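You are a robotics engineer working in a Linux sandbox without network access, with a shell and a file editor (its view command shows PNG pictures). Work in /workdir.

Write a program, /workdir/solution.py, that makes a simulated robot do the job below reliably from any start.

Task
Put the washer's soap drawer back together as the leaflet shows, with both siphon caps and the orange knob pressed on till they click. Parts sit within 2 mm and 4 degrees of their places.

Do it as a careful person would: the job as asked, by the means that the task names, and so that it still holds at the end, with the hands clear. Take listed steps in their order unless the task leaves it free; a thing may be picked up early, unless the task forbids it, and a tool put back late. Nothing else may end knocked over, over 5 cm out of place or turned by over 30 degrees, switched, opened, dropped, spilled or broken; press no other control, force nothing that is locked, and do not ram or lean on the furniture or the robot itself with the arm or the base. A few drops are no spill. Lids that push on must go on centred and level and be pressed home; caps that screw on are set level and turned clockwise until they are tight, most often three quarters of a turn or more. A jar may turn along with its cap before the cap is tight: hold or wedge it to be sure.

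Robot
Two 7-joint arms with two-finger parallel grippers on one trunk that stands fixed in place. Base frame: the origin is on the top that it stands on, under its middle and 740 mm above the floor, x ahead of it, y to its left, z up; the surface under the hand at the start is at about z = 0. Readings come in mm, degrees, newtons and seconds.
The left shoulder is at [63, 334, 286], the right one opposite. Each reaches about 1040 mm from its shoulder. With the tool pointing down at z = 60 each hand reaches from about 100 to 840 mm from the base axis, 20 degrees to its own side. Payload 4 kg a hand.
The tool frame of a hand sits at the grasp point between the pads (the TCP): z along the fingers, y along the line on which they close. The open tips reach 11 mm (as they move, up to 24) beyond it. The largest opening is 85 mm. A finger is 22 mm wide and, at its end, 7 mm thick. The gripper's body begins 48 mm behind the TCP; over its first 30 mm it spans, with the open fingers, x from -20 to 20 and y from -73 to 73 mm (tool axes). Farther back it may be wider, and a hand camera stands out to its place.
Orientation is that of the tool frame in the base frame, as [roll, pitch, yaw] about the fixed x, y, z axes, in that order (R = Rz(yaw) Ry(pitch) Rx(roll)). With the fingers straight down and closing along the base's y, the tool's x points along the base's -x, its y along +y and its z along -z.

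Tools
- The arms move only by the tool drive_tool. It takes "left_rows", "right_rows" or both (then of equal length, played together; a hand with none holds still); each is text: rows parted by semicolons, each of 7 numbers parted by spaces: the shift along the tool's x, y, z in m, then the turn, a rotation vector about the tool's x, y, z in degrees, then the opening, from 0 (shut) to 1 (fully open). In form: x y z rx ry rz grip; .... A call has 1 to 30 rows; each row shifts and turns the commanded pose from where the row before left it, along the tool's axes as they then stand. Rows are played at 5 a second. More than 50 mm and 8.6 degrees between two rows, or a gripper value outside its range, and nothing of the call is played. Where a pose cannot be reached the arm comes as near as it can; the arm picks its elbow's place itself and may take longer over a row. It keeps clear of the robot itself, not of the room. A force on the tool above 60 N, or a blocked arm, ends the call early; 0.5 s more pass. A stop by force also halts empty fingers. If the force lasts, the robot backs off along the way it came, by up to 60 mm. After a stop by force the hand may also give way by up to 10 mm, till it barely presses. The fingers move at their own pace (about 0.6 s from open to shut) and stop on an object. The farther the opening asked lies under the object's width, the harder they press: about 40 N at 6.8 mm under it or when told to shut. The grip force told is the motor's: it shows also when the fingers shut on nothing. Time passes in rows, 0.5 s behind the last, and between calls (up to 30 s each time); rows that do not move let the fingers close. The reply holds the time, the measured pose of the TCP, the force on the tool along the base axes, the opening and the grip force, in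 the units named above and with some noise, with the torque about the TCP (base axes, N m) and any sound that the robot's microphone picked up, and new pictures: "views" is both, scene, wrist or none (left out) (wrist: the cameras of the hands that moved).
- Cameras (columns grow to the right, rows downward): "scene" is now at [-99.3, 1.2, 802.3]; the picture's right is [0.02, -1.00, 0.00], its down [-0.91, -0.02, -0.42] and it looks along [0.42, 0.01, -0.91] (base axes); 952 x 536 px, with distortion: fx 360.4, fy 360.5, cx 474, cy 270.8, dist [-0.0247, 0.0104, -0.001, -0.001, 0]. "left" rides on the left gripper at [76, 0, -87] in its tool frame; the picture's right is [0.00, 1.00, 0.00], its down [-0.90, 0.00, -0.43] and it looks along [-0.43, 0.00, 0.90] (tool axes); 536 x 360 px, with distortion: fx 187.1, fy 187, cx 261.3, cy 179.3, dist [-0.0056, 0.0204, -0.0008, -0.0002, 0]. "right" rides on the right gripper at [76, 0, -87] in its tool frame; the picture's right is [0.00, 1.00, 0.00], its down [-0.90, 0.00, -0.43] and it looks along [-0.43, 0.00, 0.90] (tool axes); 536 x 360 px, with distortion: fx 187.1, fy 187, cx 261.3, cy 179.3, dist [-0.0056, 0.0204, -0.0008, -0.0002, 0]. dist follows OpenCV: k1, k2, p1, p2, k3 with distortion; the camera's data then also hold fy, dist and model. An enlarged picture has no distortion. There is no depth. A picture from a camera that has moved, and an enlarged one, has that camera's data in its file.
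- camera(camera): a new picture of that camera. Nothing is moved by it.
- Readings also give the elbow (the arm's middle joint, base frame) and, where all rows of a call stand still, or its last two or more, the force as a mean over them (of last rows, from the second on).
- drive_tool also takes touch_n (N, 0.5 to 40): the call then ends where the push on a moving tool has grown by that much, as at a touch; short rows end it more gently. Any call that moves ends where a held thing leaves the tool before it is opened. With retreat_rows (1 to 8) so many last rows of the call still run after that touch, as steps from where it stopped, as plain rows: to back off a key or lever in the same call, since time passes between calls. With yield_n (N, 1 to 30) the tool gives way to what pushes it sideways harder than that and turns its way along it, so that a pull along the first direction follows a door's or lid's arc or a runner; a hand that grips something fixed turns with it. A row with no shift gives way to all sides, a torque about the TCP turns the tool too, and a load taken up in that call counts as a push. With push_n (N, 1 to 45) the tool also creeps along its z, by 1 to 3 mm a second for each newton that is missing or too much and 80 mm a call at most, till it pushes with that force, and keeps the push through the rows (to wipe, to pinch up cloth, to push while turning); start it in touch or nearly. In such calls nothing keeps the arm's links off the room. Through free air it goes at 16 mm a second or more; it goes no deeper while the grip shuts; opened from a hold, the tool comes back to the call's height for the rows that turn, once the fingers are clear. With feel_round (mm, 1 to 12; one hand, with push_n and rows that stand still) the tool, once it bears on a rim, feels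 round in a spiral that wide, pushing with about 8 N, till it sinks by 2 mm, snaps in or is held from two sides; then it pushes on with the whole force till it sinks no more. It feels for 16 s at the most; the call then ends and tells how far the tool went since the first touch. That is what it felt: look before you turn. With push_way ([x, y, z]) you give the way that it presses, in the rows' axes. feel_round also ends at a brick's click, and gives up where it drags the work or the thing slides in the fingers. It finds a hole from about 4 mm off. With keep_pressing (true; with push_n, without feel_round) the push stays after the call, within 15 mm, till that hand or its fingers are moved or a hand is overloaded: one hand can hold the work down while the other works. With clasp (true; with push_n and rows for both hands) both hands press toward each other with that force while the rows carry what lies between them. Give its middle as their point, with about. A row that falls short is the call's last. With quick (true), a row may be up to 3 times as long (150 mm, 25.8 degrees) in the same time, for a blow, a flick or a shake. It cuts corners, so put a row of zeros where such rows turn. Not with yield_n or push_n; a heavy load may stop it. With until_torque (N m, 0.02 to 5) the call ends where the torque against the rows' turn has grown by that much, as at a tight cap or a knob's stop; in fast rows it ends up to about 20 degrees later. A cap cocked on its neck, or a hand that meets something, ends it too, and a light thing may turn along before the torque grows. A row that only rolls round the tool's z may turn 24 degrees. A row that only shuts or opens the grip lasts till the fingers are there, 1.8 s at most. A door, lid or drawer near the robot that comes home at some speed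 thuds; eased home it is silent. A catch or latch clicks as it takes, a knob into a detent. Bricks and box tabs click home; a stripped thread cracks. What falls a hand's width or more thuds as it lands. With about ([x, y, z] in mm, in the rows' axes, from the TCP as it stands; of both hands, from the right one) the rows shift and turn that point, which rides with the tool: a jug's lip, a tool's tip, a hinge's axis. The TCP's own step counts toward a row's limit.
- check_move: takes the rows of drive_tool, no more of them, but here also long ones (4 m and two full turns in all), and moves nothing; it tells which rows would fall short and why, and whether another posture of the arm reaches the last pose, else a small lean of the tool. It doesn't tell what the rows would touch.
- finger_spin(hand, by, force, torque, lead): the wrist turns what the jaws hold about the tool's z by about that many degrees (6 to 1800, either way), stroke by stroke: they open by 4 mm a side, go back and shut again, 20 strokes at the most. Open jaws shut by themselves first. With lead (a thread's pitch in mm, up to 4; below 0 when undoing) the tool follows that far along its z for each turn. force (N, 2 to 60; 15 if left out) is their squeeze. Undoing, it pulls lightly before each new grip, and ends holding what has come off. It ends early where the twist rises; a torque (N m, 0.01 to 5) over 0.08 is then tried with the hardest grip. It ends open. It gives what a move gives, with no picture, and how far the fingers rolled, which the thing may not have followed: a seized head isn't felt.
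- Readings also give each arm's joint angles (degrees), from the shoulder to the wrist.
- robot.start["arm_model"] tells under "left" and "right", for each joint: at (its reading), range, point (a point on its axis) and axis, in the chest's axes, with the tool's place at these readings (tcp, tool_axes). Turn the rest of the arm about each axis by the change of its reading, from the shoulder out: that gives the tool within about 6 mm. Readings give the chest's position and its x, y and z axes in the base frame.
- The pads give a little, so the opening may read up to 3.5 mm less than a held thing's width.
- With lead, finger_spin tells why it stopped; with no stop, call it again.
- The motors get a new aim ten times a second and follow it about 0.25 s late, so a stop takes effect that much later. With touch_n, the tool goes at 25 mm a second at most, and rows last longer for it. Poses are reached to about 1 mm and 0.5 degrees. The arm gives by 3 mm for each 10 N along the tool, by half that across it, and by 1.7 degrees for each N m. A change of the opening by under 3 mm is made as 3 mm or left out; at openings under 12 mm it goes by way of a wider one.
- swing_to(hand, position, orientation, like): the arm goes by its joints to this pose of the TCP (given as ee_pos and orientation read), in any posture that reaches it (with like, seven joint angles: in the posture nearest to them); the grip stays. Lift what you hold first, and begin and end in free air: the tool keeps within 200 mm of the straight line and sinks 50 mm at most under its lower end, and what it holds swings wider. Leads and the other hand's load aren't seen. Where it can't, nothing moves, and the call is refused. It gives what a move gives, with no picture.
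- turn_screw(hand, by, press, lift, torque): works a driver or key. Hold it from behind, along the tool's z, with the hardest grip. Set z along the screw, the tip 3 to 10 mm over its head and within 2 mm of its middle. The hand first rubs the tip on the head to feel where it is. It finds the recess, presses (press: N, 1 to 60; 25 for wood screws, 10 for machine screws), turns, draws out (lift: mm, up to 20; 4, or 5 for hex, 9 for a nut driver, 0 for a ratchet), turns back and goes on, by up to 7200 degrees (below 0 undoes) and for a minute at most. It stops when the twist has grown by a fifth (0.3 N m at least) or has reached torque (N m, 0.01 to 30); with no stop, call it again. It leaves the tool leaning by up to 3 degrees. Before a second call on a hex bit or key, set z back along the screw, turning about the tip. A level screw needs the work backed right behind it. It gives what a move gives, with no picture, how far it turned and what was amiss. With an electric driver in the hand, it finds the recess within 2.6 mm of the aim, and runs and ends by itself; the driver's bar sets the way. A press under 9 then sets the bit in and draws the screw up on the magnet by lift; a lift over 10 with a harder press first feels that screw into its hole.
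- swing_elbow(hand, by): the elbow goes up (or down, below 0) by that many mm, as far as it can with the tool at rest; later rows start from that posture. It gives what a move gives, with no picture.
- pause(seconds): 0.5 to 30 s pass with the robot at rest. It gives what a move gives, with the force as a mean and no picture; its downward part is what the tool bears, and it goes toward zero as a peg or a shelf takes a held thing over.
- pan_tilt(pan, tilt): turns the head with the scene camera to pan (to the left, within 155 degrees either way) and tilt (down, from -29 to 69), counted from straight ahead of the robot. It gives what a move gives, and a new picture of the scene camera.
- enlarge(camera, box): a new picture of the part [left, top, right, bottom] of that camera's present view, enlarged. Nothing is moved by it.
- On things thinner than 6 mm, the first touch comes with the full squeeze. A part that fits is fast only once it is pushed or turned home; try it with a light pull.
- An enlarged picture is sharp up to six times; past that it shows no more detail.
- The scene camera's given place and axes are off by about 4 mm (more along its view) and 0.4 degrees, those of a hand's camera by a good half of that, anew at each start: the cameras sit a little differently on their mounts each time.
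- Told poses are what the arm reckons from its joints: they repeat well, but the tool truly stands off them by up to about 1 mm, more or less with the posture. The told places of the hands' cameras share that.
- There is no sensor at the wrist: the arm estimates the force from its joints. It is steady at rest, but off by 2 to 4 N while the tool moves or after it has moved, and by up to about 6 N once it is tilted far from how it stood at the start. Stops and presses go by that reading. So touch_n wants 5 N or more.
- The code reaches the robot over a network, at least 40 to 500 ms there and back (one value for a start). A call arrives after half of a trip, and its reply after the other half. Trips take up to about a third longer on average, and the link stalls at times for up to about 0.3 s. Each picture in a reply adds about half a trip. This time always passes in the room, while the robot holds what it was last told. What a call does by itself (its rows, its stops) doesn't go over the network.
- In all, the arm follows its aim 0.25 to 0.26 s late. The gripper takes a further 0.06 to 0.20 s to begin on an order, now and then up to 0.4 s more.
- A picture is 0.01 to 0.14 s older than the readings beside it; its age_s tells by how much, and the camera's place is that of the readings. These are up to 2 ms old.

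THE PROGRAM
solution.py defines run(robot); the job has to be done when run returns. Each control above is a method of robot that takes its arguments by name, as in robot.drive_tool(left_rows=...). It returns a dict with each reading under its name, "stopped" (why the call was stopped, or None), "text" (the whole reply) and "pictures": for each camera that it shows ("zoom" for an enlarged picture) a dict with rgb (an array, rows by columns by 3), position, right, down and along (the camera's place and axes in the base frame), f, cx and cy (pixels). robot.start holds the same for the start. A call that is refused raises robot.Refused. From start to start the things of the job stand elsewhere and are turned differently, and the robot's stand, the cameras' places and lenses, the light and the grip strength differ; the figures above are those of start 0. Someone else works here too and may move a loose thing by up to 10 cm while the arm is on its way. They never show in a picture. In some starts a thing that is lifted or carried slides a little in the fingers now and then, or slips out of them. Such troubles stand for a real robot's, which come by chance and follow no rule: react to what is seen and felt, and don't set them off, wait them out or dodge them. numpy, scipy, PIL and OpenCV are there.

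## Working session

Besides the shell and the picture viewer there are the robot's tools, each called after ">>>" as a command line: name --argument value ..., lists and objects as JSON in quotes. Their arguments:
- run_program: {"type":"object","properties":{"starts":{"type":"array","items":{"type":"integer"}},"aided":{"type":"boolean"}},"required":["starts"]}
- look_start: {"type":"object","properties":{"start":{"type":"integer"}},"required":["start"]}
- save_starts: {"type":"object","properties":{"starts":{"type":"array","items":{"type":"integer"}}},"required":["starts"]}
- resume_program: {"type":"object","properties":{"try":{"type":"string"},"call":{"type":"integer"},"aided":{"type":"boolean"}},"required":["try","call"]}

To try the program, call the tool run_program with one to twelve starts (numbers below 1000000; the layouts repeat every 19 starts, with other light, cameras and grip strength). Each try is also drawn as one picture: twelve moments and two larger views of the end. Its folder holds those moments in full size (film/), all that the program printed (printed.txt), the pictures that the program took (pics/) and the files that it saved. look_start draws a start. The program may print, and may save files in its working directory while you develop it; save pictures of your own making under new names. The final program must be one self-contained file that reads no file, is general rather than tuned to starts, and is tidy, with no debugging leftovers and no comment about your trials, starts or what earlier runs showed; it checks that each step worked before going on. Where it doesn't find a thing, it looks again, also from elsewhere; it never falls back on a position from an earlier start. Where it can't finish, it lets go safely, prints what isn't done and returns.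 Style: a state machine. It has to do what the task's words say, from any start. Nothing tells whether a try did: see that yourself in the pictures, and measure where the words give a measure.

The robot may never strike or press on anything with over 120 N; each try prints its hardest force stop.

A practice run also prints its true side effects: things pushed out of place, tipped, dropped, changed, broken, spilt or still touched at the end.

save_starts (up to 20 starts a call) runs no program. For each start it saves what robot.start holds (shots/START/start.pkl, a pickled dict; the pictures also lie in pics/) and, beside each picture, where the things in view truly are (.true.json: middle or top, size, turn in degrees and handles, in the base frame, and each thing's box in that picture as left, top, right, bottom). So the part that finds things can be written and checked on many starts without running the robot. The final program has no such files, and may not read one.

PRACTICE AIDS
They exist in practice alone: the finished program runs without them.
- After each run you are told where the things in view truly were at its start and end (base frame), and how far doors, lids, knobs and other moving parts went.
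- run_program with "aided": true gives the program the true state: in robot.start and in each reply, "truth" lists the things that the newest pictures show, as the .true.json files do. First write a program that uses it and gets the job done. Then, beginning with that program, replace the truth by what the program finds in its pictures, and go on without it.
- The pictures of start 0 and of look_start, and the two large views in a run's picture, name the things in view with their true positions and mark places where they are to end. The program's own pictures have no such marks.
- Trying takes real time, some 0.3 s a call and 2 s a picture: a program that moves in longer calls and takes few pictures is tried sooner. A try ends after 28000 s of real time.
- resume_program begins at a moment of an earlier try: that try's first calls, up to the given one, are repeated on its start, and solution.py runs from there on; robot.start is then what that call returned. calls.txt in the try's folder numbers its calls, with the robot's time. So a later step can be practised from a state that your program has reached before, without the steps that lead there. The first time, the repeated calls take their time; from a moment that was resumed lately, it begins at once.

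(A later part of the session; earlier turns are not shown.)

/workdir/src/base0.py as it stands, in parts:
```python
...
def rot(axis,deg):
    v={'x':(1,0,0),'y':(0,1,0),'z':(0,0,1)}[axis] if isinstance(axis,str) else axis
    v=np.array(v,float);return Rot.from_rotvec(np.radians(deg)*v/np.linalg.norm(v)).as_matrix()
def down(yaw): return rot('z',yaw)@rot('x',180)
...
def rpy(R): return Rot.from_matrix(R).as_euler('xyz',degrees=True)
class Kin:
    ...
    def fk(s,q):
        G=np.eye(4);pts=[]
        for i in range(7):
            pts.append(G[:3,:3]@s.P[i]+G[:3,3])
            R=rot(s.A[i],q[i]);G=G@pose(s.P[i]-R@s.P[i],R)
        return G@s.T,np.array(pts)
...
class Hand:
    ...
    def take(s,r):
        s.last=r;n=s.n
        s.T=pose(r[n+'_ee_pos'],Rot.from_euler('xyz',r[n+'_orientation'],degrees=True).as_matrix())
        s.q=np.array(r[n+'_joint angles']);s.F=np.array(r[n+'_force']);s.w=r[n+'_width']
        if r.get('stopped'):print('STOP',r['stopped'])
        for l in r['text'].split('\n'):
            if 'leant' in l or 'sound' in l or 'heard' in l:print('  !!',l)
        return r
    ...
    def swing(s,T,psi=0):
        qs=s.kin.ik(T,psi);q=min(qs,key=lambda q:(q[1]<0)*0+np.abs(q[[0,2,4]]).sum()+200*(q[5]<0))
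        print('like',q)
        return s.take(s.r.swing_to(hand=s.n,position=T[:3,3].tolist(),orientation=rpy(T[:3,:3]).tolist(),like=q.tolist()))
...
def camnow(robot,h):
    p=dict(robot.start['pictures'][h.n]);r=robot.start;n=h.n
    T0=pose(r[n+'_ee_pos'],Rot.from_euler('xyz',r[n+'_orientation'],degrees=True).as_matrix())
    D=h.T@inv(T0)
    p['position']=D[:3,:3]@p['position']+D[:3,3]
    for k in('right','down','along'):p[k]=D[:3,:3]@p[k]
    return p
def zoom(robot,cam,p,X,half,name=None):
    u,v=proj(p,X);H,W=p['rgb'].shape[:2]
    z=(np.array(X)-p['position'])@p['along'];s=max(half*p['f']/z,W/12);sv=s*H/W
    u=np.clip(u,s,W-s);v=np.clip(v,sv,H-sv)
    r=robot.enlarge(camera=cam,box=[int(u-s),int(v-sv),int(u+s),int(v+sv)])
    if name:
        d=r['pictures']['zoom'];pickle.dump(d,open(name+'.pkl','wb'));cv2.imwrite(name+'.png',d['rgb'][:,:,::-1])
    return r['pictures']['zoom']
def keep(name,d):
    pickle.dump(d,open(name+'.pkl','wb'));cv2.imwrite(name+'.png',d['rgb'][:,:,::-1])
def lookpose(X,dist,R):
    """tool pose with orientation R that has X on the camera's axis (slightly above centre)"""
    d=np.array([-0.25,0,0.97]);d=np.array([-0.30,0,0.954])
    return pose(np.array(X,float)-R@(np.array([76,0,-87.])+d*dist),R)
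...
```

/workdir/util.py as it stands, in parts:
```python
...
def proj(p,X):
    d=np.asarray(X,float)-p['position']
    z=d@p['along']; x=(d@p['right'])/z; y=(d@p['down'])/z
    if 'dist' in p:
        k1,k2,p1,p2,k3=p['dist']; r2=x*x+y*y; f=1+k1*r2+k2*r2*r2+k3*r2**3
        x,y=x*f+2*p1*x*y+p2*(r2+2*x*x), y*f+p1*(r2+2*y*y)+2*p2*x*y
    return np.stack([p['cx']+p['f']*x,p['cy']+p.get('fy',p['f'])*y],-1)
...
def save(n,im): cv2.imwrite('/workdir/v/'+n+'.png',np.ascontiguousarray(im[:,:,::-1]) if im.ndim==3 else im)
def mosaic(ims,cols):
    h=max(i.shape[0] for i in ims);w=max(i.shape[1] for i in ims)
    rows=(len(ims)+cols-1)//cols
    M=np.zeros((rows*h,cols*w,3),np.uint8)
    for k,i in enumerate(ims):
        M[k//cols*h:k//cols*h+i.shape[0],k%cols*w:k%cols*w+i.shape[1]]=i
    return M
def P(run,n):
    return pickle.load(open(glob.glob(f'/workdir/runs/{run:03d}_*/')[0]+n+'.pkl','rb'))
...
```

View /workdir/v/a.png

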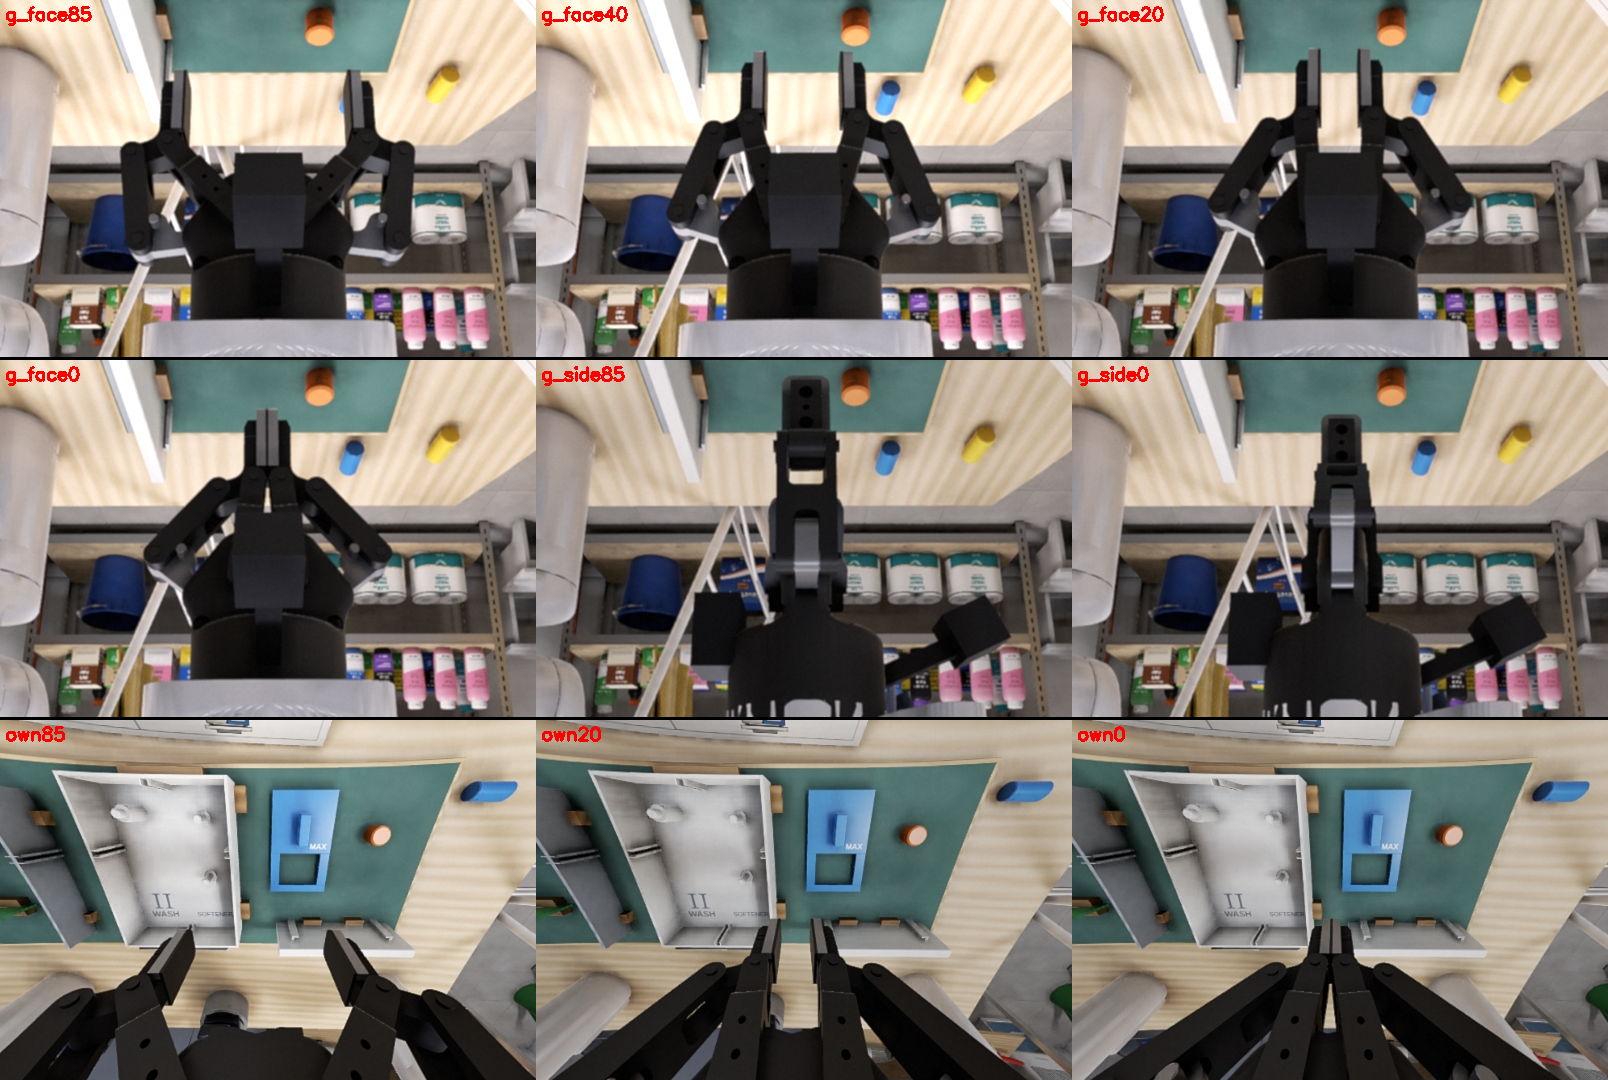

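View /workdir/v/b.png

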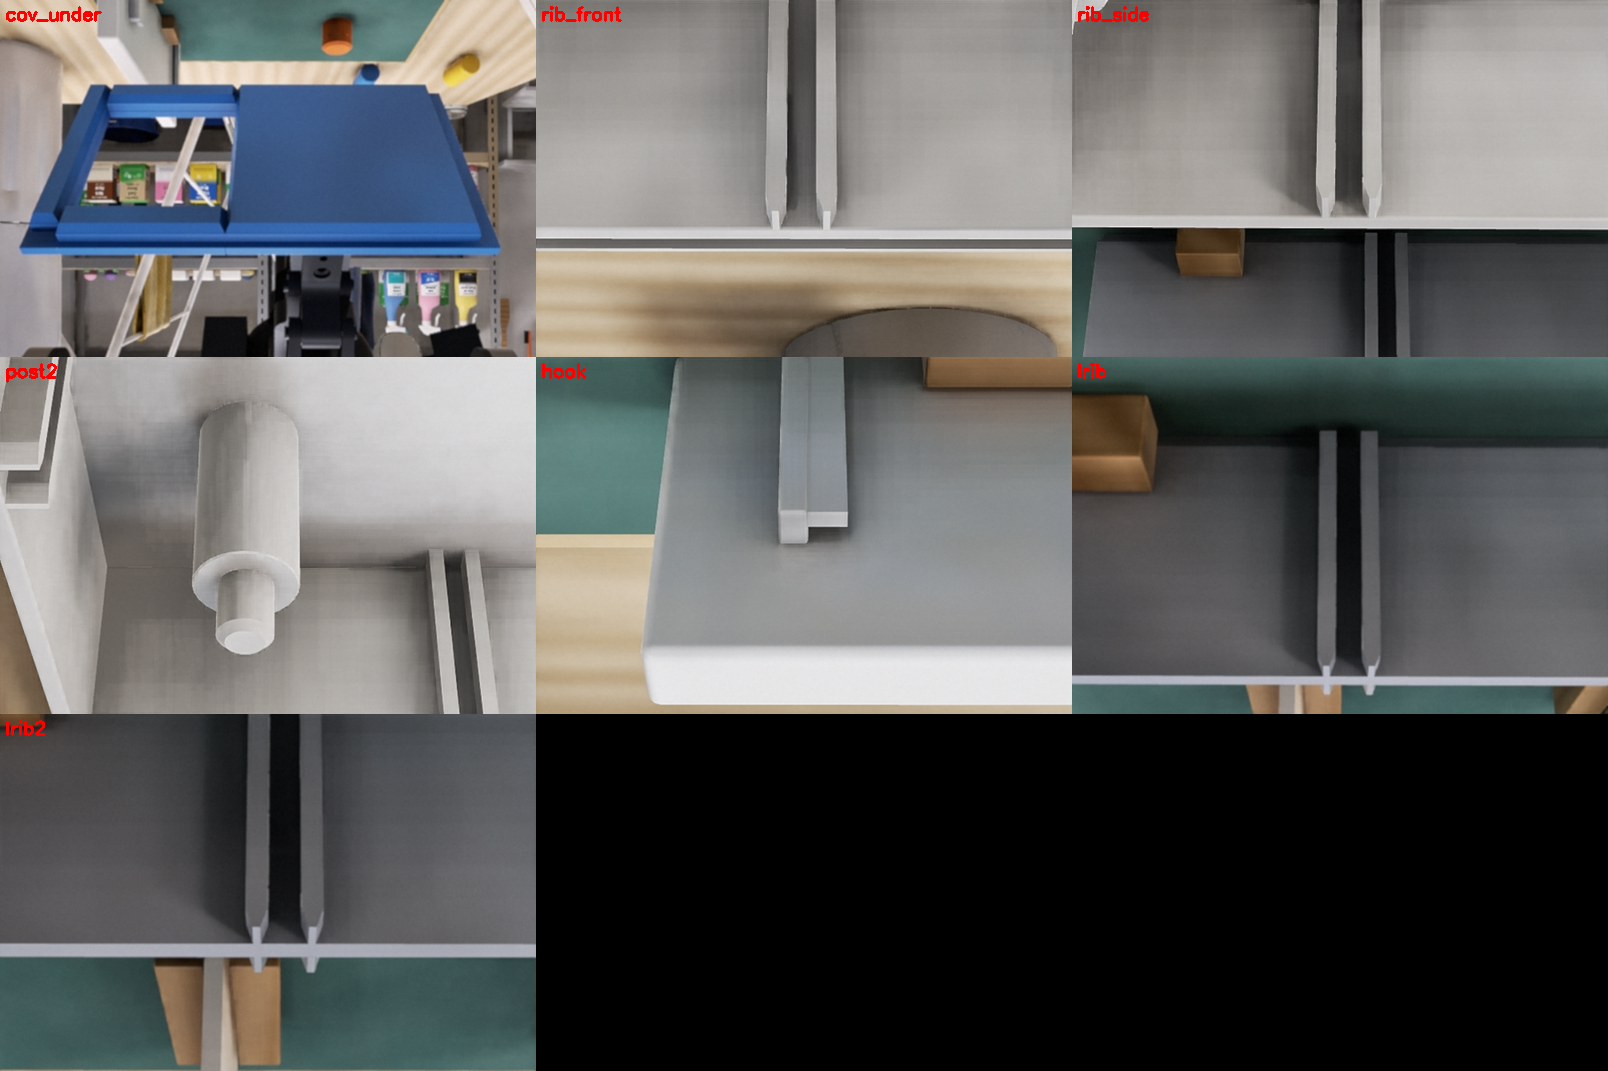

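```bash
cd /workdir && cat >> util.py << 'EOF'
def rect(p,T,ua,va,ur,vr,res,fix=(0,0,0),grid=10):
    us=np.arange(ur[0],ur[1],res);vs=np.arange(vr[0],vr[1],res)
    U,V=np.meshgrid(us,vs);X=np.zeros(U.shape+(3,))+fix;X[...,ua]=U;X[...,va]=V
    uv=proj(p,X@T[:3,:3].T+T[:3,3]).astype(np.float32)
    im=cv2.remap(p['rgb'],uv[...,0],uv[...,1],cv2.INTER_CUBIC)
    im=(255*(im/255.)**0.7).astype(np.uint8);o=im.copy()
    for u in range(int(np.ceil(ur[0]/grid)*grid),int(ur[1]),grid):
        x=int(round((u-ur[0])/res));cv2.line(o,(x,0),(x,len(vs)),(255,0,0),1)
    for v in range(int(np.ceil(vr[0]/grid)*grid),int(vr[1]),grid):
        y=int(round((v-vr[0])/res));cv2.line(o,(0,y),(len(us),y),(255,0,0),1)
    im=cv2.addWeighted(im,.7,o,.3,0)
    for u in range(int(np.ceil(ur[0]/grid/2)*grid*2),int(ur[1]),grid*2):cv2.putText(im,str(u),(int((u-ur[0])/res)-10,12),0,.4,(255,0,0),1)
    for v in range(int(np.ceil(vr[0]/grid/2)*grid*2),int(vr[1]),grid*2):cv2.putText(im,str(v),(0,int((v-vr[0])/res)+4),0,.4,(255,0,0),1)
    return im
EOF
python3 -c "
from util import *
ims=[]
for n in('g_face85','g_face20'):
    p=P(6,n);ims.append(rect(p,p['T'],1,2,(-90,90),(-150,35),0.33,(10,0,0)))
p=P(6,'g_side0');ims.append(rect(p,p['T'],0,2,(-80,110),(-150,35),0.33,(0,0,0)))
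p=P(6,'cov_under');print(p['T'],p['position'])
save('a',mosaic(ims,3))"
```

```text
[[ 9.99993908e-01  2.25771766e-03 -2.66220928e-03  3.39100000e+02]
 [ 3.49065142e-03 -6.46785839e-01  7.62663683e-01  9.00000000e-01]
 [ 0.00000000e+00 -7.62668330e-01 -6.46789780e-01  1.99400000e+02]
 [ 0.00000000e+00  0.00000000e+00  0.00000000e+00  1.00000000e+00]] [320.7 206.6 219.4]
```

View /workdir/v/a.png

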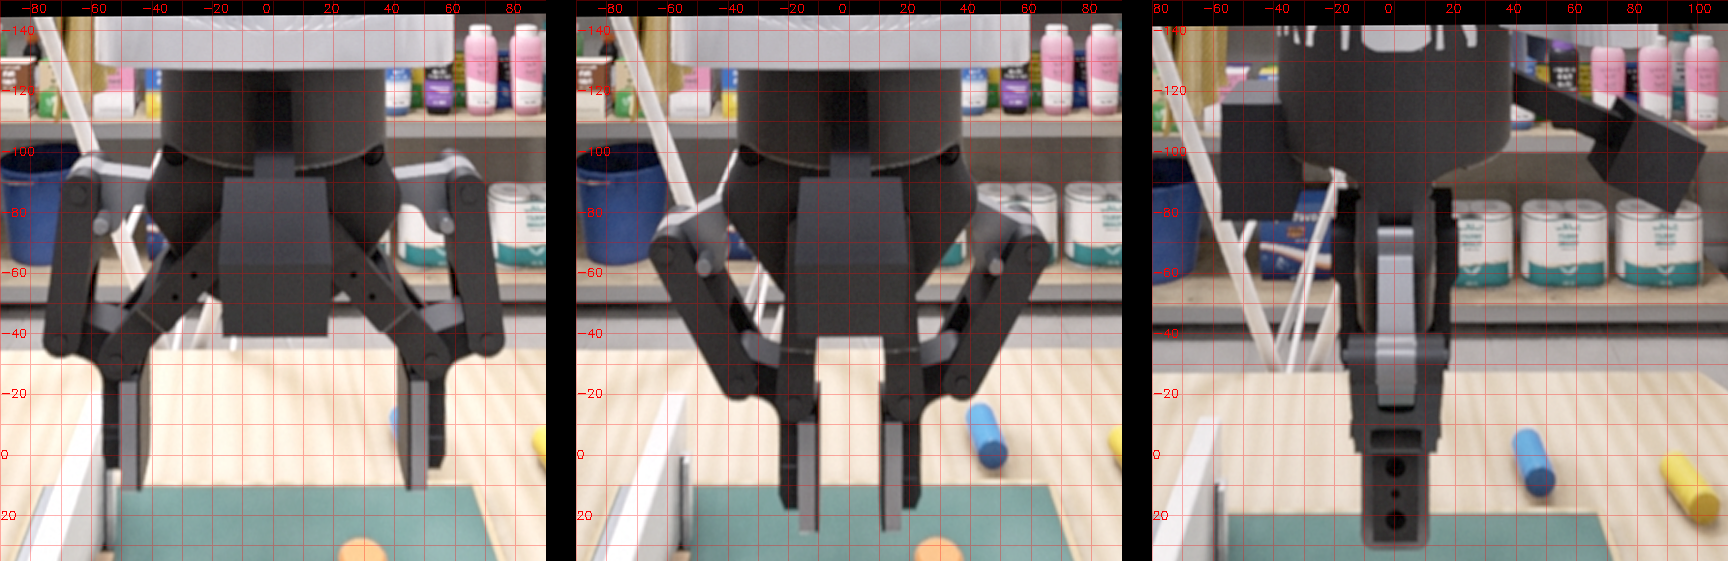

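```bash
cd /workdir
cat > src/e4.py << 'EOF'
def swq(h,q):
    T=h.kin.fk(q)[0]
    return h.take(h.r.swing_to(hand=h.n,position=T[:3,3].tolist(),orientation=rpy(T[:3,:3]).tolist(),like=list(q)))
def run(robot):
    t=time.time()
    L=Hand(robot,'left');R=Hand(robot,'right')
    tub=[np.array(t['centre']) for t in robot.start['truth'] if t['name']=='soap drawer tub'][0] if isinstance(robot.start['truth'],list) else None
    if tub is None:
        tub=[np.array(t['centre']) for t in robot.start['truth']['things'] if t['name']=='soap drawer tub'][0]
    park={'left':[-35,0,0,80,0,100,0],'right':[0,0,0,80,0,100,0]}
    for h in(L,R):swq(h,park[h.n])
    p=robot.pan_tilt(pan=0,tilt=62)['pictures']['scene'];keep('s',p)
    zoom(robot,'scene',p,tub+[0,0,0],480,'s_all')
    zoom(robot,'scene',p,tub+[-10,-230,0],400,'s_r')
    zoom(robot,'scene',p,tub+[0,170,0],270,'s_l')
    for h in(L,R):
        az=np.degrees(np.arctan2(tub[1]-h.kin.S[1],tub[0]-h.kin.S[0]))
        for i,(dy,tilt) in enumerate(((-90,0),(0,-15),(90,0))):
            X=tub+[10,0,10]
            h.swing(lookpose(X,270,down(az+dy)@rot('y',tilt)))
            p=zoom(robot,h.n,camnow(robot,h),X,210);p['T']=h.T;keep(f'{h.n}{i}',p)
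        swq(h,park[h.n])
    print('real',time.time()-t)
EOF
cat src/base0.py src/e4.py > solution.py
```

```text
(no output)
```

>>> run_program --starts '[0,3,5,7,9,10,12,13,14,17,18,8]' --aided true

```text
start 0: the program ran to its end; ended at 64 s after 20 calls; force stops 0; side effects: none; picture: runs/007_start0/film.png
truly, at the start (base frame, mm): long grey divider middle [320.0, 265.0, 34.0], turned -90.0 degrees; short white divider middle [365.0, 375.0, 34.0], turned -90.0 degrees; green liquid gate middle [265.0, 375.0, 41.0], turned -90.0 degrees; blue softener cover middle [362.0, -85.0, 23.0], turned -90.0 degrees; white drawer front middle [148.0, -148.0, 41.0], turned 109.0 degrees; blue siphon cap middle [339.0, -157.0, 19.0], turned 132.0 degrees; yellow siphon cap middle [402.0, -294.0, 10.0], turned 41.0 degrees; orange release knob middle [388.0, -227.0, 20.0], turned 60.0 degrees; soap drawer leaflet middle [584.0, 101.0, 133.0], turned -91.0 degrees; soap drawer tub middle [319.0, 90.0, 37.0], turned -90.0 degrees; green work board middle [320.0, 90.0, 12.0], turned -90.0 degrees
truly, at the end (base frame, mm): long grey divider middle [320.0, 265.0, 34.0], turned -90.0 degrees; short white divider middle [365.0, 375.0, 34.0], turned -90.0 degrees; green liquid gate middle [265.0, 375.0, 41.0], turned -90.0 degrees; blue softener cover middle [362.0, -85.0, 23.0], turned -90.0 degrees; white drawer front middle [148.0, -148.0, 41.0], turned 109.0 degrees; blue siphon cap middle [339.0, -157.0, 19.0], turned 132.0 degrees; yellow siphon cap middle [402.0, -294.0, 10.0], turned 41.0 degrees; orange release knob middle [388.0, -227.0, 20.0], turned 60.0 degrees; navy hand towel middle [462.0, -746.0, 384.0], its own corners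 [[450.0, -548.0, 210.0], [454.0, -935.0, 219.0], [466.0, -946.0, 212.0], [478.0, -568.0, 219.0]], 6% lying open
like [ 42.53  13.07   0.   109.37   0.    57.56  90.29]
like [42.02 29.77  0.   87.01  0.21 78.22  0.73]
like [ 40.94  13.09   0.   109.34   0.    57.57 -88.13]
like [ 56.79  29.89   0.    83.25   0.    66.86 -88.45]
like [57.56 49.03  0.   50.53  0.2  95.43  0.77]
like [57.94 29.87  0.   83.28  0.   66.85 90.4 ]
real 59.73245072364807

start 3: the program ran to its end; ended at 62 s after 20 calls; force stops 0; side effects: none; picture: runs/007_start3/film.png
truly, at the start (base frame, mm): long grey divider middle [272.0, 251.0, 15.0], turned -82.0 degrees; short white divider middle [315.0, 325.0, 34.0], turned -90.0 degrees; green liquid gate middle [215.0, 325.0, 41.0], turned -90.0 degrees; blue softener cover middle [376.0, -157.0, 23.0], turned -173.0 degrees; white drawer front middle [172.0, -200.0, 45.0], turned -90.0 degrees; blue siphon cap middle [341.0, -298.0, 19.0], turned -165.0 degrees; yellow siphon cap middle [388.0, -352.0, 10.0], turned 142.0 degrees; orange release knob middle [243.0, -315.0, 20.0], turned 17.0 degrees; soap drawer leaflet middle [540.0, 46.0, 133.0], turned -90.0 degrees; soap drawer tub middle [269.0, 40.0, 37.0], turned -90.0 degrees; green work board middle [270.0, 40.0, 12.0], turned -90.0 degrees
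truly, at the end (base frame, mm): long grey divider middle [272.0, 251.0, 15.0], turned -82.0 degrees; short white divider middle [315.0, 325.0, 34.0], turned -90.0 degrees; green liquid gate middle [215.0, 325.0, 41.0], turned -90.0 degrees; blue softener cover middle [376.0, -157.0, 23.0], turned -173.0 degrees; white drawer front middle [172.0, -200.0, 45.0], turned -90.0 degrees; blue siphon cap middle [341.0, -298.0, 19.0], turned -165.0 degrees; yellow siphon cap middle [388.0, -352.0, 10.0], turned 142.0 degrees; orange release knob middle [243.0, -315.0, 20.0], turned 17.0 degrees
like [ 53.73  13.39   0.   108.92   0.    57.69  90.49]
like [53.28 30.1   0.   86.43  0.25 78.48  0.86]
like [ 52.16  13.42   0.   108.88   0.    57.7  -87.93]
like [ 58.73  21.46   0.    97.1    0.    61.43 -88.17]
like [59.67 38.63  0.   70.9   0.23 85.47  0.84]
like [60.06 21.44  0.   97.14  0.   61.42 90.49]
real 58.02701377868652

start 5: the program ran to its end; ended at 65 s after 20 calls; force stops 0; side effects: none; picture: runs/007_start5/film.png
truly, at the start (base frame, mm): long grey divider middle [320.0, 265.0, 34.0], turned -90.0 degrees; short white divider middle [365.0, 375.0, 34.0], turned -90.0 degrees; green liquid gate middle [265.0, 375.0, 41.0], turned -90.0 degrees; blue softener cover middle [362.0, -85.0, 23.0], turned -90.0 degrees; white drawer front middle [129.0, -155.0, 41.0], turned -42.0 degrees; blue siphon cap middle [348.0, -226.0, 19.0], turned -139.0 degrees; yellow siphon cap middle [279.0, -246.0, 19.0], turned 11.0 degrees; orange release knob middle [427.0, -229.0, 20.0], turned 2.0 degrees; soap drawer tub middle [319.0, 90.0, 37.0], turned -90.0 degrees; soap drawer leaflet middle [584.0, 56.0, 133.0], turned -93.0 degrees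; green work board middle [320.0, 90.0, 12.0], turned -90.0 degrees
truly, at the end (base frame, mm): long grey divider middle [320.0, 265.0, 34.0], turned -90.0 degrees; short white divider middle [365.0, 375.0, 34.0], turned -90.0 degrees; green liquid gate middle [265.0, 375.0, 41.0], turned -90.0 degrees; blue softener cover middle [362.0, -85.0, 23.0], turned -90.0 degrees; white drawer front middle [129.0, -155.0, 41.0], turned -42.0 degrees; blue siphon cap middle [348.0, -226.0, 19.0], turned -139.0 degrees; yellow siphon cap middle [279.0, -246.0, 19.0], turned 11.0 degrees; orange release knob middle [427.0, -229.0, 20.0], turned 2.0 degrees; navy hand towel middle [462.0, -746.0, 384.0], its own corners [[450.0, -548.0, 210.0], [454.0, -935.0, 219.0], [466.0, -946.0, 212.0], [478.0, -568.0, 219.0]], 6% lying open
like [ 42.51  13.06   0.   109.38   0.    57.56  90.29]
like [42.   29.76  0.   87.02  0.21 78.21  0.73]
like [ 40.92  13.08   0.   109.35   0.    57.57 -88.13]
like [ 56.78  29.93   0.    83.19   0.    66.88 -88.45]
like [57.56 49.08  0.   50.44  0.2  95.48  0.77]
like [57.93 29.9   0.   83.23  0.   66.87 90.4 ]
real 62.67321538925171

start 7: the program ran to its end; ended at 64 s after 20 calls; force stops 0; side effects: none; picture: runs/007_start7/film.png
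truly, at the start (base frame, mm): long grey divider middle [355.0, 185.0, 22.0], turned 68.0 degrees; short white divider middle [365.0, 325.0, 34.0], turned -90.0 degrees; green liquid gate middle [265.0, 325.0, 41.0], turned -90.0 degrees; blue softener cover middle [362.0, -135.0, 23.0], turned -90.0 degrees; white drawer front middle [244.0, -287.0, 45.0], turned -94.0 degrees; blue siphon cap middle [433.0, -344.0, 10.0], turned -113.0 degrees; yellow siphon cap middle [472.0, -271.0, 15.0], turned 8.0 degrees; orange release knob middle [326.0, -314.0, 20.0], turned 146.0 degrees; soap drawer leaflet middle [582.0, 26.0, 133.0], turned -91.0 degrees; soap drawer tub middle [319.0, 40.0, 37.0], turned -90.0 degrees; green work board middle [320.0, 40.0, 12.0], turned -90.0 degrees
truly, at the end (base frame, mm): long grey divider middle [355.0, 185.0, 22.0], turned 68.0 degrees; short white divider middle [365.0, 325.0, 34.0], turned -90.0 degrees; green liquid gate middle [265.0, 325.0, 41.0], turned -90.0 degrees; blue softener cover middle [362.0, -135.0, 23.0], turned -90.0 degrees; white drawer front middle [244.0, -287.0, 45.0], turned -94.0 degrees; blue siphon cap middle [433.0, -344.0, 10.0], turned -113.0 degrees; yellow siphon cap middle [472.0, -271.0, 15.0], turned 8.0 degrees; orange release knob middle [326.0, -314.0, 20.0], turned 146.0 degrees
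like [ 47.88  17.3    0.   103.38   0.    59.32  90.36]
like [47.42 34.12  0.   79.24  0.21 81.64  0.76]
like [ 46.43  17.32   0.   103.34   0.    59.33 -88.2 ]
like [ 53.36  24.79   0.    91.77   0.    63.43 -88.35]
like [54.21 42.51  0.   63.45  0.21 89.04  0.77]
like [54.61 24.77  0.   91.81  0.   63.42 90.4 ]
real 58.55027151107788

start 9: the program ran to its end; ended at 64 s after 20 calls; force stops 0; side effects: none; picture: runs/007_start9/film.png
truly, at the start (base frame, mm): long grey divider middle [369.0, 205.0, 21.0], turned -90.0 degrees; short white divider middle [365.0, 375.0, 34.0], turned -90.0 degrees; green liquid gate middle [265.0, 375.0, 41.0], turned -90.0 degrees; blue softener cover middle [432.0, -104.0, 23.0], turned -177.0 degrees; white drawer front middle [99.0, -150.0, 36.0], turned 95.0 degrees; blue siphon cap middle [280.0, -223.0, 19.0], turned 68.0 degrees; yellow siphon cap middle [348.0, -287.0, 10.0], turned -176.0 degrees; orange release knob middle [429.0, -220.0, 20.0], turned -83.0 degrees; soap drawer leaflet middle [593.0, 90.0, 133.0], turned -90.0 degrees; soap drawer tub middle [319.0, 90.0, 37.0], turned -90.0 degrees; green work board middle [320.0, 90.0, 12.0], turned -90.0 degrees
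truly, at the end (base frame, mm): long grey divider middle [369.0, 205.0, 21.0], turned -90.0 degrees; short white divider middle [365.0, 375.0, 34.0], turned -90.0 degrees; green liquid gate middle [265.0, 375.0, 41.0], turned -90.0 degrees; blue softener cover middle [432.0, -104.0, 23.0], turned -177.0 degrees; white drawer front middle [99.0, -150.0, 36.0], turned 95.0 degrees; blue siphon cap middle [280.0, -223.0, 19.0], turned 68.0 degrees; yellow siphon cap middle [348.0, -287.0, 10.0], turned -176.0 degrees; orange release knob middle [429.0, -220.0, 20.0], turned -83.0 degrees; navy hand towel middle [462.0, -746.0, 384.0], its own corners [[450.0, -548.0, 210.0], [454.0, -935.0, 219.0], [466.0, -946.0, 212.0], [478.0, -568.0, 219.0]], 6% lying open
like [ 42.5   13.07   0.   109.36   0.    57.57  90.28]
like [41.99 29.77  0.   86.99  0.21 78.23  0.72]
like [ 40.91  13.1   -0.   109.32   0.    57.58 -88.13]
like [ 56.77  29.91   0.    83.18   0.    66.91 -88.45]
like [57.55 49.07  0.   50.43  0.2  95.5   0.77]
like [57.92 29.89  0.   83.22  0.   66.89 90.4 ]
real 59.65626668930054

start 10: the program ran to its end; ended at 61 s after 20 calls; force stops 0; side effects: none; picture: runs/007_start10/film.png
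truly, at the start (base frame, mm): long grey divider middle [270.0, 215.0, 34.0], turned -90.0 degrees; short white divider middle [315.0, 325.0, 34.0], turned -90.0 degrees; green liquid gate middle [215.0, 325.0, 41.0], turned -90.0 degrees; blue softener cover middle [312.0, -135.0, 23.0], turned -90.0 degrees; white drawer front middle [172.0, -200.0, 45.0], turned -90.0 degrees; blue siphon cap middle [273.0, -226.0, 19.0], turned -46.0 degrees; yellow siphon cap middle [400.0, -270.0, 19.0], turned 0.0 degrees; orange release knob middle [404.0, -333.0, 15.0], turned 149.0 degrees; soap drawer leaflet middle [534.0, 54.0, 133.0], turned -88.0 degrees; soap drawer tub middle [269.0, 40.0, 37.0], turned -90.0 degrees; green work board middle [270.0, 40.0, 12.0], turned -90.0 degrees
truly, at the end (base frame, mm): long grey divider middle [270.0, 215.0, 34.0], turned -90.0 degrees; short white divider middle [315.0, 325.0, 34.0], turned -90.0 degrees; green liquid gate middle [215.0, 325.0, 41.0], turned -90.0 degrees; blue softener cover middle [312.0, -135.0, 23.0], turned -90.0 degrees; white drawer front middle [172.0, -200.0, 45.0], turned -90.0 degrees; blue siphon cap middle [273.0, -226.0, 19.0], turned -46.0 degrees; yellow siphon cap middle [400.0, -270.0, 19.0], turned 0.0 degrees; orange release knob middle [404.0, -333.0, 15.0], turned 149.0 degrees
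like [ 53.71  13.4    0.   108.89   0.    57.71  90.49]
like [53.25 30.11  0.   86.4   0.25 78.49  0.86]
like [ 52.13  13.43   0.   108.86   0.    57.72 -87.93]
like [ 58.71  21.48   0.    97.07   0.    61.45 -88.17]
like [59.64 38.65  0.   70.85  0.23 85.5   0.84]
like [60.04 21.45  0.   97.11  0.   61.44 90.49]
real 57.63413953781128

start 12: the program ran to its end; ended at 67 s after 20 calls; force stops 0; side effects: none; picture: runs/007_start12/film.png
truly, at the start (base frame, mm): long grey divider middle [320.0, 115.0, 34.0], turned -90.0 degrees; short white divider middle [365.0, 225.0, 34.0], turned -90.0 degrees; green liquid gate middle [265.0, 225.0, 41.0], turned -90.0 degrees; blue softener cover middle [362.0, -235.0, 23.0], turned -90.0 degrees; white drawer front middle [222.0, -300.0, 45.0], turned -90.0 degrees; blue siphon cap middle [497.0, -415.0, 10.0], turned -73.0 degrees; yellow siphon cap middle [366.0, -336.0, 19.0], turned 95.0 degrees; orange release knob middle [344.0, -449.0, 12.0], turned -5.0 degrees; soap drawer leaflet middle [590.0, -64.0, 133.0], turned -91.0 degrees; soap drawer tub middle [319.0, -60.0, 37.0], turned -90.0 degrees; green work board middle [320.0, -60.0, 12.0], turned -90.0 degrees
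truly, at the end (base frame, mm): long grey divider middle [320.0, 115.0, 34.0], turned -90.0 degrees; short white divider middle [365.0, 225.0, 34.0], turned -90.0 degrees; green liquid gate middle [265.0, 225.0, 41.0], turned -90.0 degrees; blue softener cover middle [362.0, -235.0, 23.0], turned -90.0 degrees; white drawer front middle [222.0, -300.0, 45.0], turned -90.0 degrees; blue siphon cap middle [497.0, -415.0, 10.0], turned -73.0 degrees; yellow siphon cap middle [366.0, -336.0, 19.0], turned 95.0 degrees; orange release knob middle [344.0, -449.0, 12.0], turned -5.0 degrees
like [56.03 26.75  0.   88.56  0.   64.68 90.4 ]
like [55.64 44.94  0.   58.71  0.21 91.35  0.77]
like [ 54.82  26.78   0.    88.53   0.    64.7  -88.39]
like [ 44.38  15.57  -0.   105.88   0.    58.55 -88.16]
like [45.4  32.3   0.   82.54  0.21 80.16  0.75]
like [ 45.88  15.55   0.   105.91   0.    58.54  90.33]
real 62.16152024269104

start 13: the program ran to its end; ended at 65 s after 20 calls; force stops 0; side effects: none; picture: runs/007_start13/film.png
truly, at the start (base frame, mm): long grey divider middle [270.0, 165.0, 34.0], turned -90.0 degrees; short white divider middle [315.0, 275.0, 34.0], turned -90.0 degrees; green liquid gate middle [215.0, 275.0, 41.0], turned -90.0 degrees; blue softener cover middle [346.0, -185.0, 23.0], turned -122.0 degrees; white drawer front middle [172.0, -250.0, 45.0], turned -90.0 degrees; blue siphon cap middle [341.0, -411.0, 10.0], turned -67.0 degrees; yellow siphon cap middle [247.0, -402.0, 10.0], turned -76.0 degrees; orange release knob middle [420.0, -377.0, 11.0], turned -157.0 degrees; soap drawer leaflet middle [540.0, -10.0, 133.0], turned -90.0 degrees; soap drawer tub middle [269.0, -10.0, 37.0], turned -90.0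 degrees; green work board middle [270.0, -10.0, 12.0], turned -90.0 degrees
truly, at the end (base frame, mm): long grey divider middle [270.0, 165.0, 34.0], turned -90.0 degrees; short white divider middle [315.0, 275.0, 34.0], turned -90.0 degrees; green liquid gate middle [215.0, 275.0, 41.0], turned -90.0 degrees; blue softener cover middle [346.0, -185.0, 23.0], turned -122.0 degrees; white drawer front middle [172.0, -250.0, 45.0], turned -90.0 degrees; blue siphon cap middle [341.0, -411.0, 10.0], turned -67.0 degrees; yellow siphon cap middle [247.0, -402.0, 10.0], turned -76.0 degrees; orange release knob middle [420.0, -377.0, 11.0], turned -157.0 degrees
like [ 57.91  18.37   0.   101.8    0.    59.83  90.5 ]
like [57.49 35.26  0.   77.16  0.24 82.58  0.85]
like [ 56.49  18.4    0.   101.76   0.    59.84 -88.09]
like [ 54.86  16.39   0.   104.7    0.    58.91 -88.02]
like [55.91 33.14  0.   81.01  0.24 80.84  0.86]
like [ 56.34  16.37   0.   104.73   0.    58.9   90.5 ]
real 59.69274067878723

start 14: the program ran to its end; ended at 65 s after 20 calls; force stops 0; side effects: none; picture: runs/007_start14/film.png
truly, at the start (base frame, mm): long grey divider middle [320.0, 215.0, 34.0], turned -90.0 degrees; short white divider middle [365.0, 325.0, 34.0], turned -90.0 degrees; green liquid gate middle [265.0, 325.0, 41.0], turned -90.0 degrees; blue softener cover middle [336.0, -132.0, 23.0], turned -78.0 degrees; white drawer front middle [232.0, -305.0, 45.0], turned 27.0 degrees; blue siphon cap middle [425.0, -343.0, 10.0], turned -129.0 degrees; yellow siphon cap middle [387.0, -217.0, 19.0], turned 88.0 degrees; orange release knob middle [453.0, -215.0, 20.0], turned 99.0 degrees; soap drawer leaflet middle [576.0, 105.0, 133.0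], turned -89.0 degrees; soap drawer tub middle [319.0, 40.0, 37.0], turned -90.0 degrees; green work board middle [320.0, 40.0, 12.0], turned -90.0 degrees
truly, at the end (base frame, mm): long grey divider middle [320.0, 215.0, 34.0], turned -90.0 degrees; short white divider middle [365.0, 325.0, 34.0], turned -90.0 degrees; green liquid gate middle [265.0, 325.0, 41.0], turned -90.0 degrees; blue softener cover middle [336.0, -132.0, 23.0], turned -78.0 degrees; white drawer front middle [232.0, -305.0, 45.0], turned 27.0 degrees; blue siphon cap middle [425.0, -343.0, 10.0], turned -129.0 degrees; yellow siphon cap middle [387.0, -217.0, 19.0], turned 88.0 degrees; orange release knob middle [453.0, -215.0, 20.0], turned 99.0 degrees
like [ 47.88  17.3    0.   103.39   0.    59.31  90.36]
like [47.42 34.12  0.   79.25  0.21 81.63  0.76]
like [ 46.43  17.33  -0.   103.35   0.    59.32 -88.2 ]
like [ 53.36  24.8   -0.    91.8    0.    63.41 -88.35]
like [54.21 42.51  0.   63.48  0.21 89.01  0.77]
like [54.61 24.78  0.   91.83  0.   63.39 90.4 ]
real 60.41567373275757

start 17: the program ran to its end; ended at 60 s after 20 calls; force stops 0; side effects: none; picture: runs/007_start17/film.png
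truly, at the start (base frame, mm): long grey divider middle [353.0, 292.0, 15.0], turned -143.0 degrees; short white divider middle [365.0, 375.0, 34.0], turned -90.0 degrees; green liquid gate middle [265.0, 375.0, 41.0], turned -90.0 degrees; blue softener cover middle [388.0, -78.0, 23.0], turned 116.0 degrees; white drawer front middle [222.0, -150.0, 45.0], turned -90.0 degrees; blue siphon cap middle [323.0, -193.0, 19.0], turned 37.0 degrees; yellow siphon cap middle [443.0, -178.0, 19.0], turned 0.0 degrees; orange release knob middle [352.0, -246.0, 20.0], turned 14.0 degrees; soap drawer leaflet middle [583.0, 91.0, 133.0], turned -89.0 degrees; soap drawer tub middle [319.0, 90.0, 37.0], turned -90.0 degrees; green work board middle [320.0, 90.0, 12.0], turned -90.0 degrees
truly, at the end (base frame, mm): long grey divider middle [353.0, 292.0, 15.0], turned -143.0 degrees; short white divider middle [365.0, 375.0, 34.0], turned -90.0 degrees; green liquid gate middle [265.0, 375.0, 41.0], turned -90.0 degrees; blue softener cover middle [388.0, -78.0, 23.0], turned 116.0 degrees; white drawer front middle [222.0, -150.0, 45.0], turned -90.0 degrees; blue siphon cap middle [323.0, -193.0, 19.0], turned 37.0 degrees; yellow siphon cap middle [443.0, -178.0, 19.0], turned 0.0 degrees; orange release knob middle [352.0, -246.0, 20.0], turned 14.0 degrees; navy hand towel middle [462.0, -746.0, 384.0], its own corners [[450.0, -548.0, 210.0], [454.0, -935.0, 219.0], [466.0, -946.0, 212.0], [478.0, -568.0, 219.0]], 6% lying open
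like [ 42.52  13.07   0.   109.35   0.    57.58  90.29]
like [42.01 29.77  0.   86.99  0.21 78.24  0.73]
like [ 40.93  13.09   0.   109.32   0.    57.59 -88.13]
like [ 56.78  29.91   0.    83.21   0.    66.89 -88.45]
like [57.55 49.06  0.   50.46  0.2  95.47  0.77]
like [57.93 29.89  0.   83.24  0.   66.87 90.4 ]
real 58.85348868370056

start 18: the program ran to its end; ended at 63 s after 20 calls; force stops 0; side effects: none; picture: runs/007_start18/film.png
truly, at the start (base frame, mm): long grey divider middle [270.0, 265.0, 34.0], turned -90.0 degrees; short white divider middle [315.0, 375.0, 34.0], turned -90.0 degrees; green liquid gate middle [215.0, 375.0, 41.0], turned -90.0 degrees; blue softener cover middle [285.0, -103.0, 23.0], turned 90.0 degrees; white drawer front middle [172.0, -150.0, 45.0], turned -90.0 degrees; blue siphon cap middle [397.0, -165.0, 19.0], turned 139.0 degrees; yellow siphon cap middle [347.0, -316.0, 10.0], turned -173.0 degrees; orange release knob middle [239.0, -183.0, 20.0], turned -73.0 degrees; soap drawer leaflet middle [541.0, 67.0, 133.0], turned -92.0 degrees; soap drawer tub middle [269.0, 90.0, 37.0], turned -90.0 degrees; green work board middle [270.0, 90.0, 12.0], turned -90.0 degrees
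truly, at the end (base frame, mm): long grey divider middle [270.0, 265.0, 34.0], turned -90.0 degrees; short white divider middle [315.0, 375.0, 34.0], turned -90.0 degrees; green liquid gate middle [215.0, 375.0, 41.0], turned -90.0 degrees; blue softener cover middle [285.0, -103.0, 23.0], turned 90.0 degrees; white drawer front middle [172.0, -150.0, 45.0], turned -90.0 degrees; blue siphon cap middle [397.0, -165.0, 19.0], turned 139.0 degrees; yellow siphon cap middle [347.0, -316.0, 10.0], turned -173.0 degrees; orange release knob middle [239.0, -183.0, 20.0], turned -73.0 degrees; navy hand towel middle [412.0, -746.0, 384.0], its own corners [[400.0, -548.0, 210.0], [404.0, -935.0, 219.0], [416.0, -946.0, 212.0], [428.0, -568.0, 219.0]], 6% lying open
like [ 48.5    8.68  -0.   115.05   0.    56.27  90.45]
like [48.   25.51  0.   94.25  0.25 75.24  0.85]
like [ 46.74   8.71  -0.   115.01   0.    56.28 -87.79]
like [ 61.84  26.77   0.    88.53   0.    64.7  -88.31]
like [62.68 44.93  0.   58.72  0.22 91.34  0.83]
like [63.05 26.75  0.   88.57  0.   64.68 90.48]
real 59.01979851722717

start 8: the program ran to its end; ended at 65 s after 20 calls; force stops 0; side effects: none; picture: runs/007_start8/film.png
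truly, at the start (base frame, mm): long grey divider middle [320.0, 165.0, 34.0], turned -90.0 degrees; short white divider middle [365.0, 275.0, 34.0], turned -90.0 degrees; green liquid gate middle [265.0, 275.0, 41.0], turned -90.0 degrees; blue softener cover middle [362.0, -185.0, 23.0], turned -90.0 degrees; white drawer front middle [180.0, -236.0, 45.0], turned -115.0 degrees; blue siphon cap middle [344.0, -267.0, 19.0], turned 93.0 degrees; yellow siphon cap middle [464.0, -381.0, 15.0], turned -90.0 degrees; orange release knob middle [444.0, -275.0, 20.0], turned 179.0 degrees; soap drawer tub middle [319.0, -10.0, 37.0], turned -90.0 degrees; soap drawer leaflet middle [579.0, -26.0, 133.0], turned -91.0 degrees; green work board middle [320.0, -10.0, 12.0], turned -90.0 degrees
truly, at the end (base frame, mm): long grey divider middle [320.0, 165.0, 34.0], turned -90.0 degrees; short white divider middle [365.0, 275.0, 34.0], turned -90.0 degrees; green liquid gate middle [265.0, 275.0, 41.0], turned -90.0 degrees; blue softener cover middle [362.0, -185.0, 23.0], turned -90.0 degrees; white drawer front middle [180.0, -236.0, 45.0], turned -115.0 degrees; blue siphon cap middle [344.0, -267.0, 19.0], turned 93.0 degrees; yellow siphon cap middle [464.0, -381.0, 15.0], turned -90.0 degrees; orange release knob middle [444.0, -275.0, 20.0], turned 179.0 degrees
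like [52.31 21.87  0.   96.44  0.   61.68 90.39]
like [51.89 39.12  0.   69.94  0.21 85.93  0.77]
like [ 50.99  21.89   0.    96.41   0.    61.7  -88.29]
like [ 49.26  20.02   0.    99.29   0.    60.68 -88.25]
like [50.2  37.03  0.   73.86  0.21 84.1   0.76]
like [50.63 20.    0.   99.33  0.   60.67 90.38]
real 60.532577991485596
```

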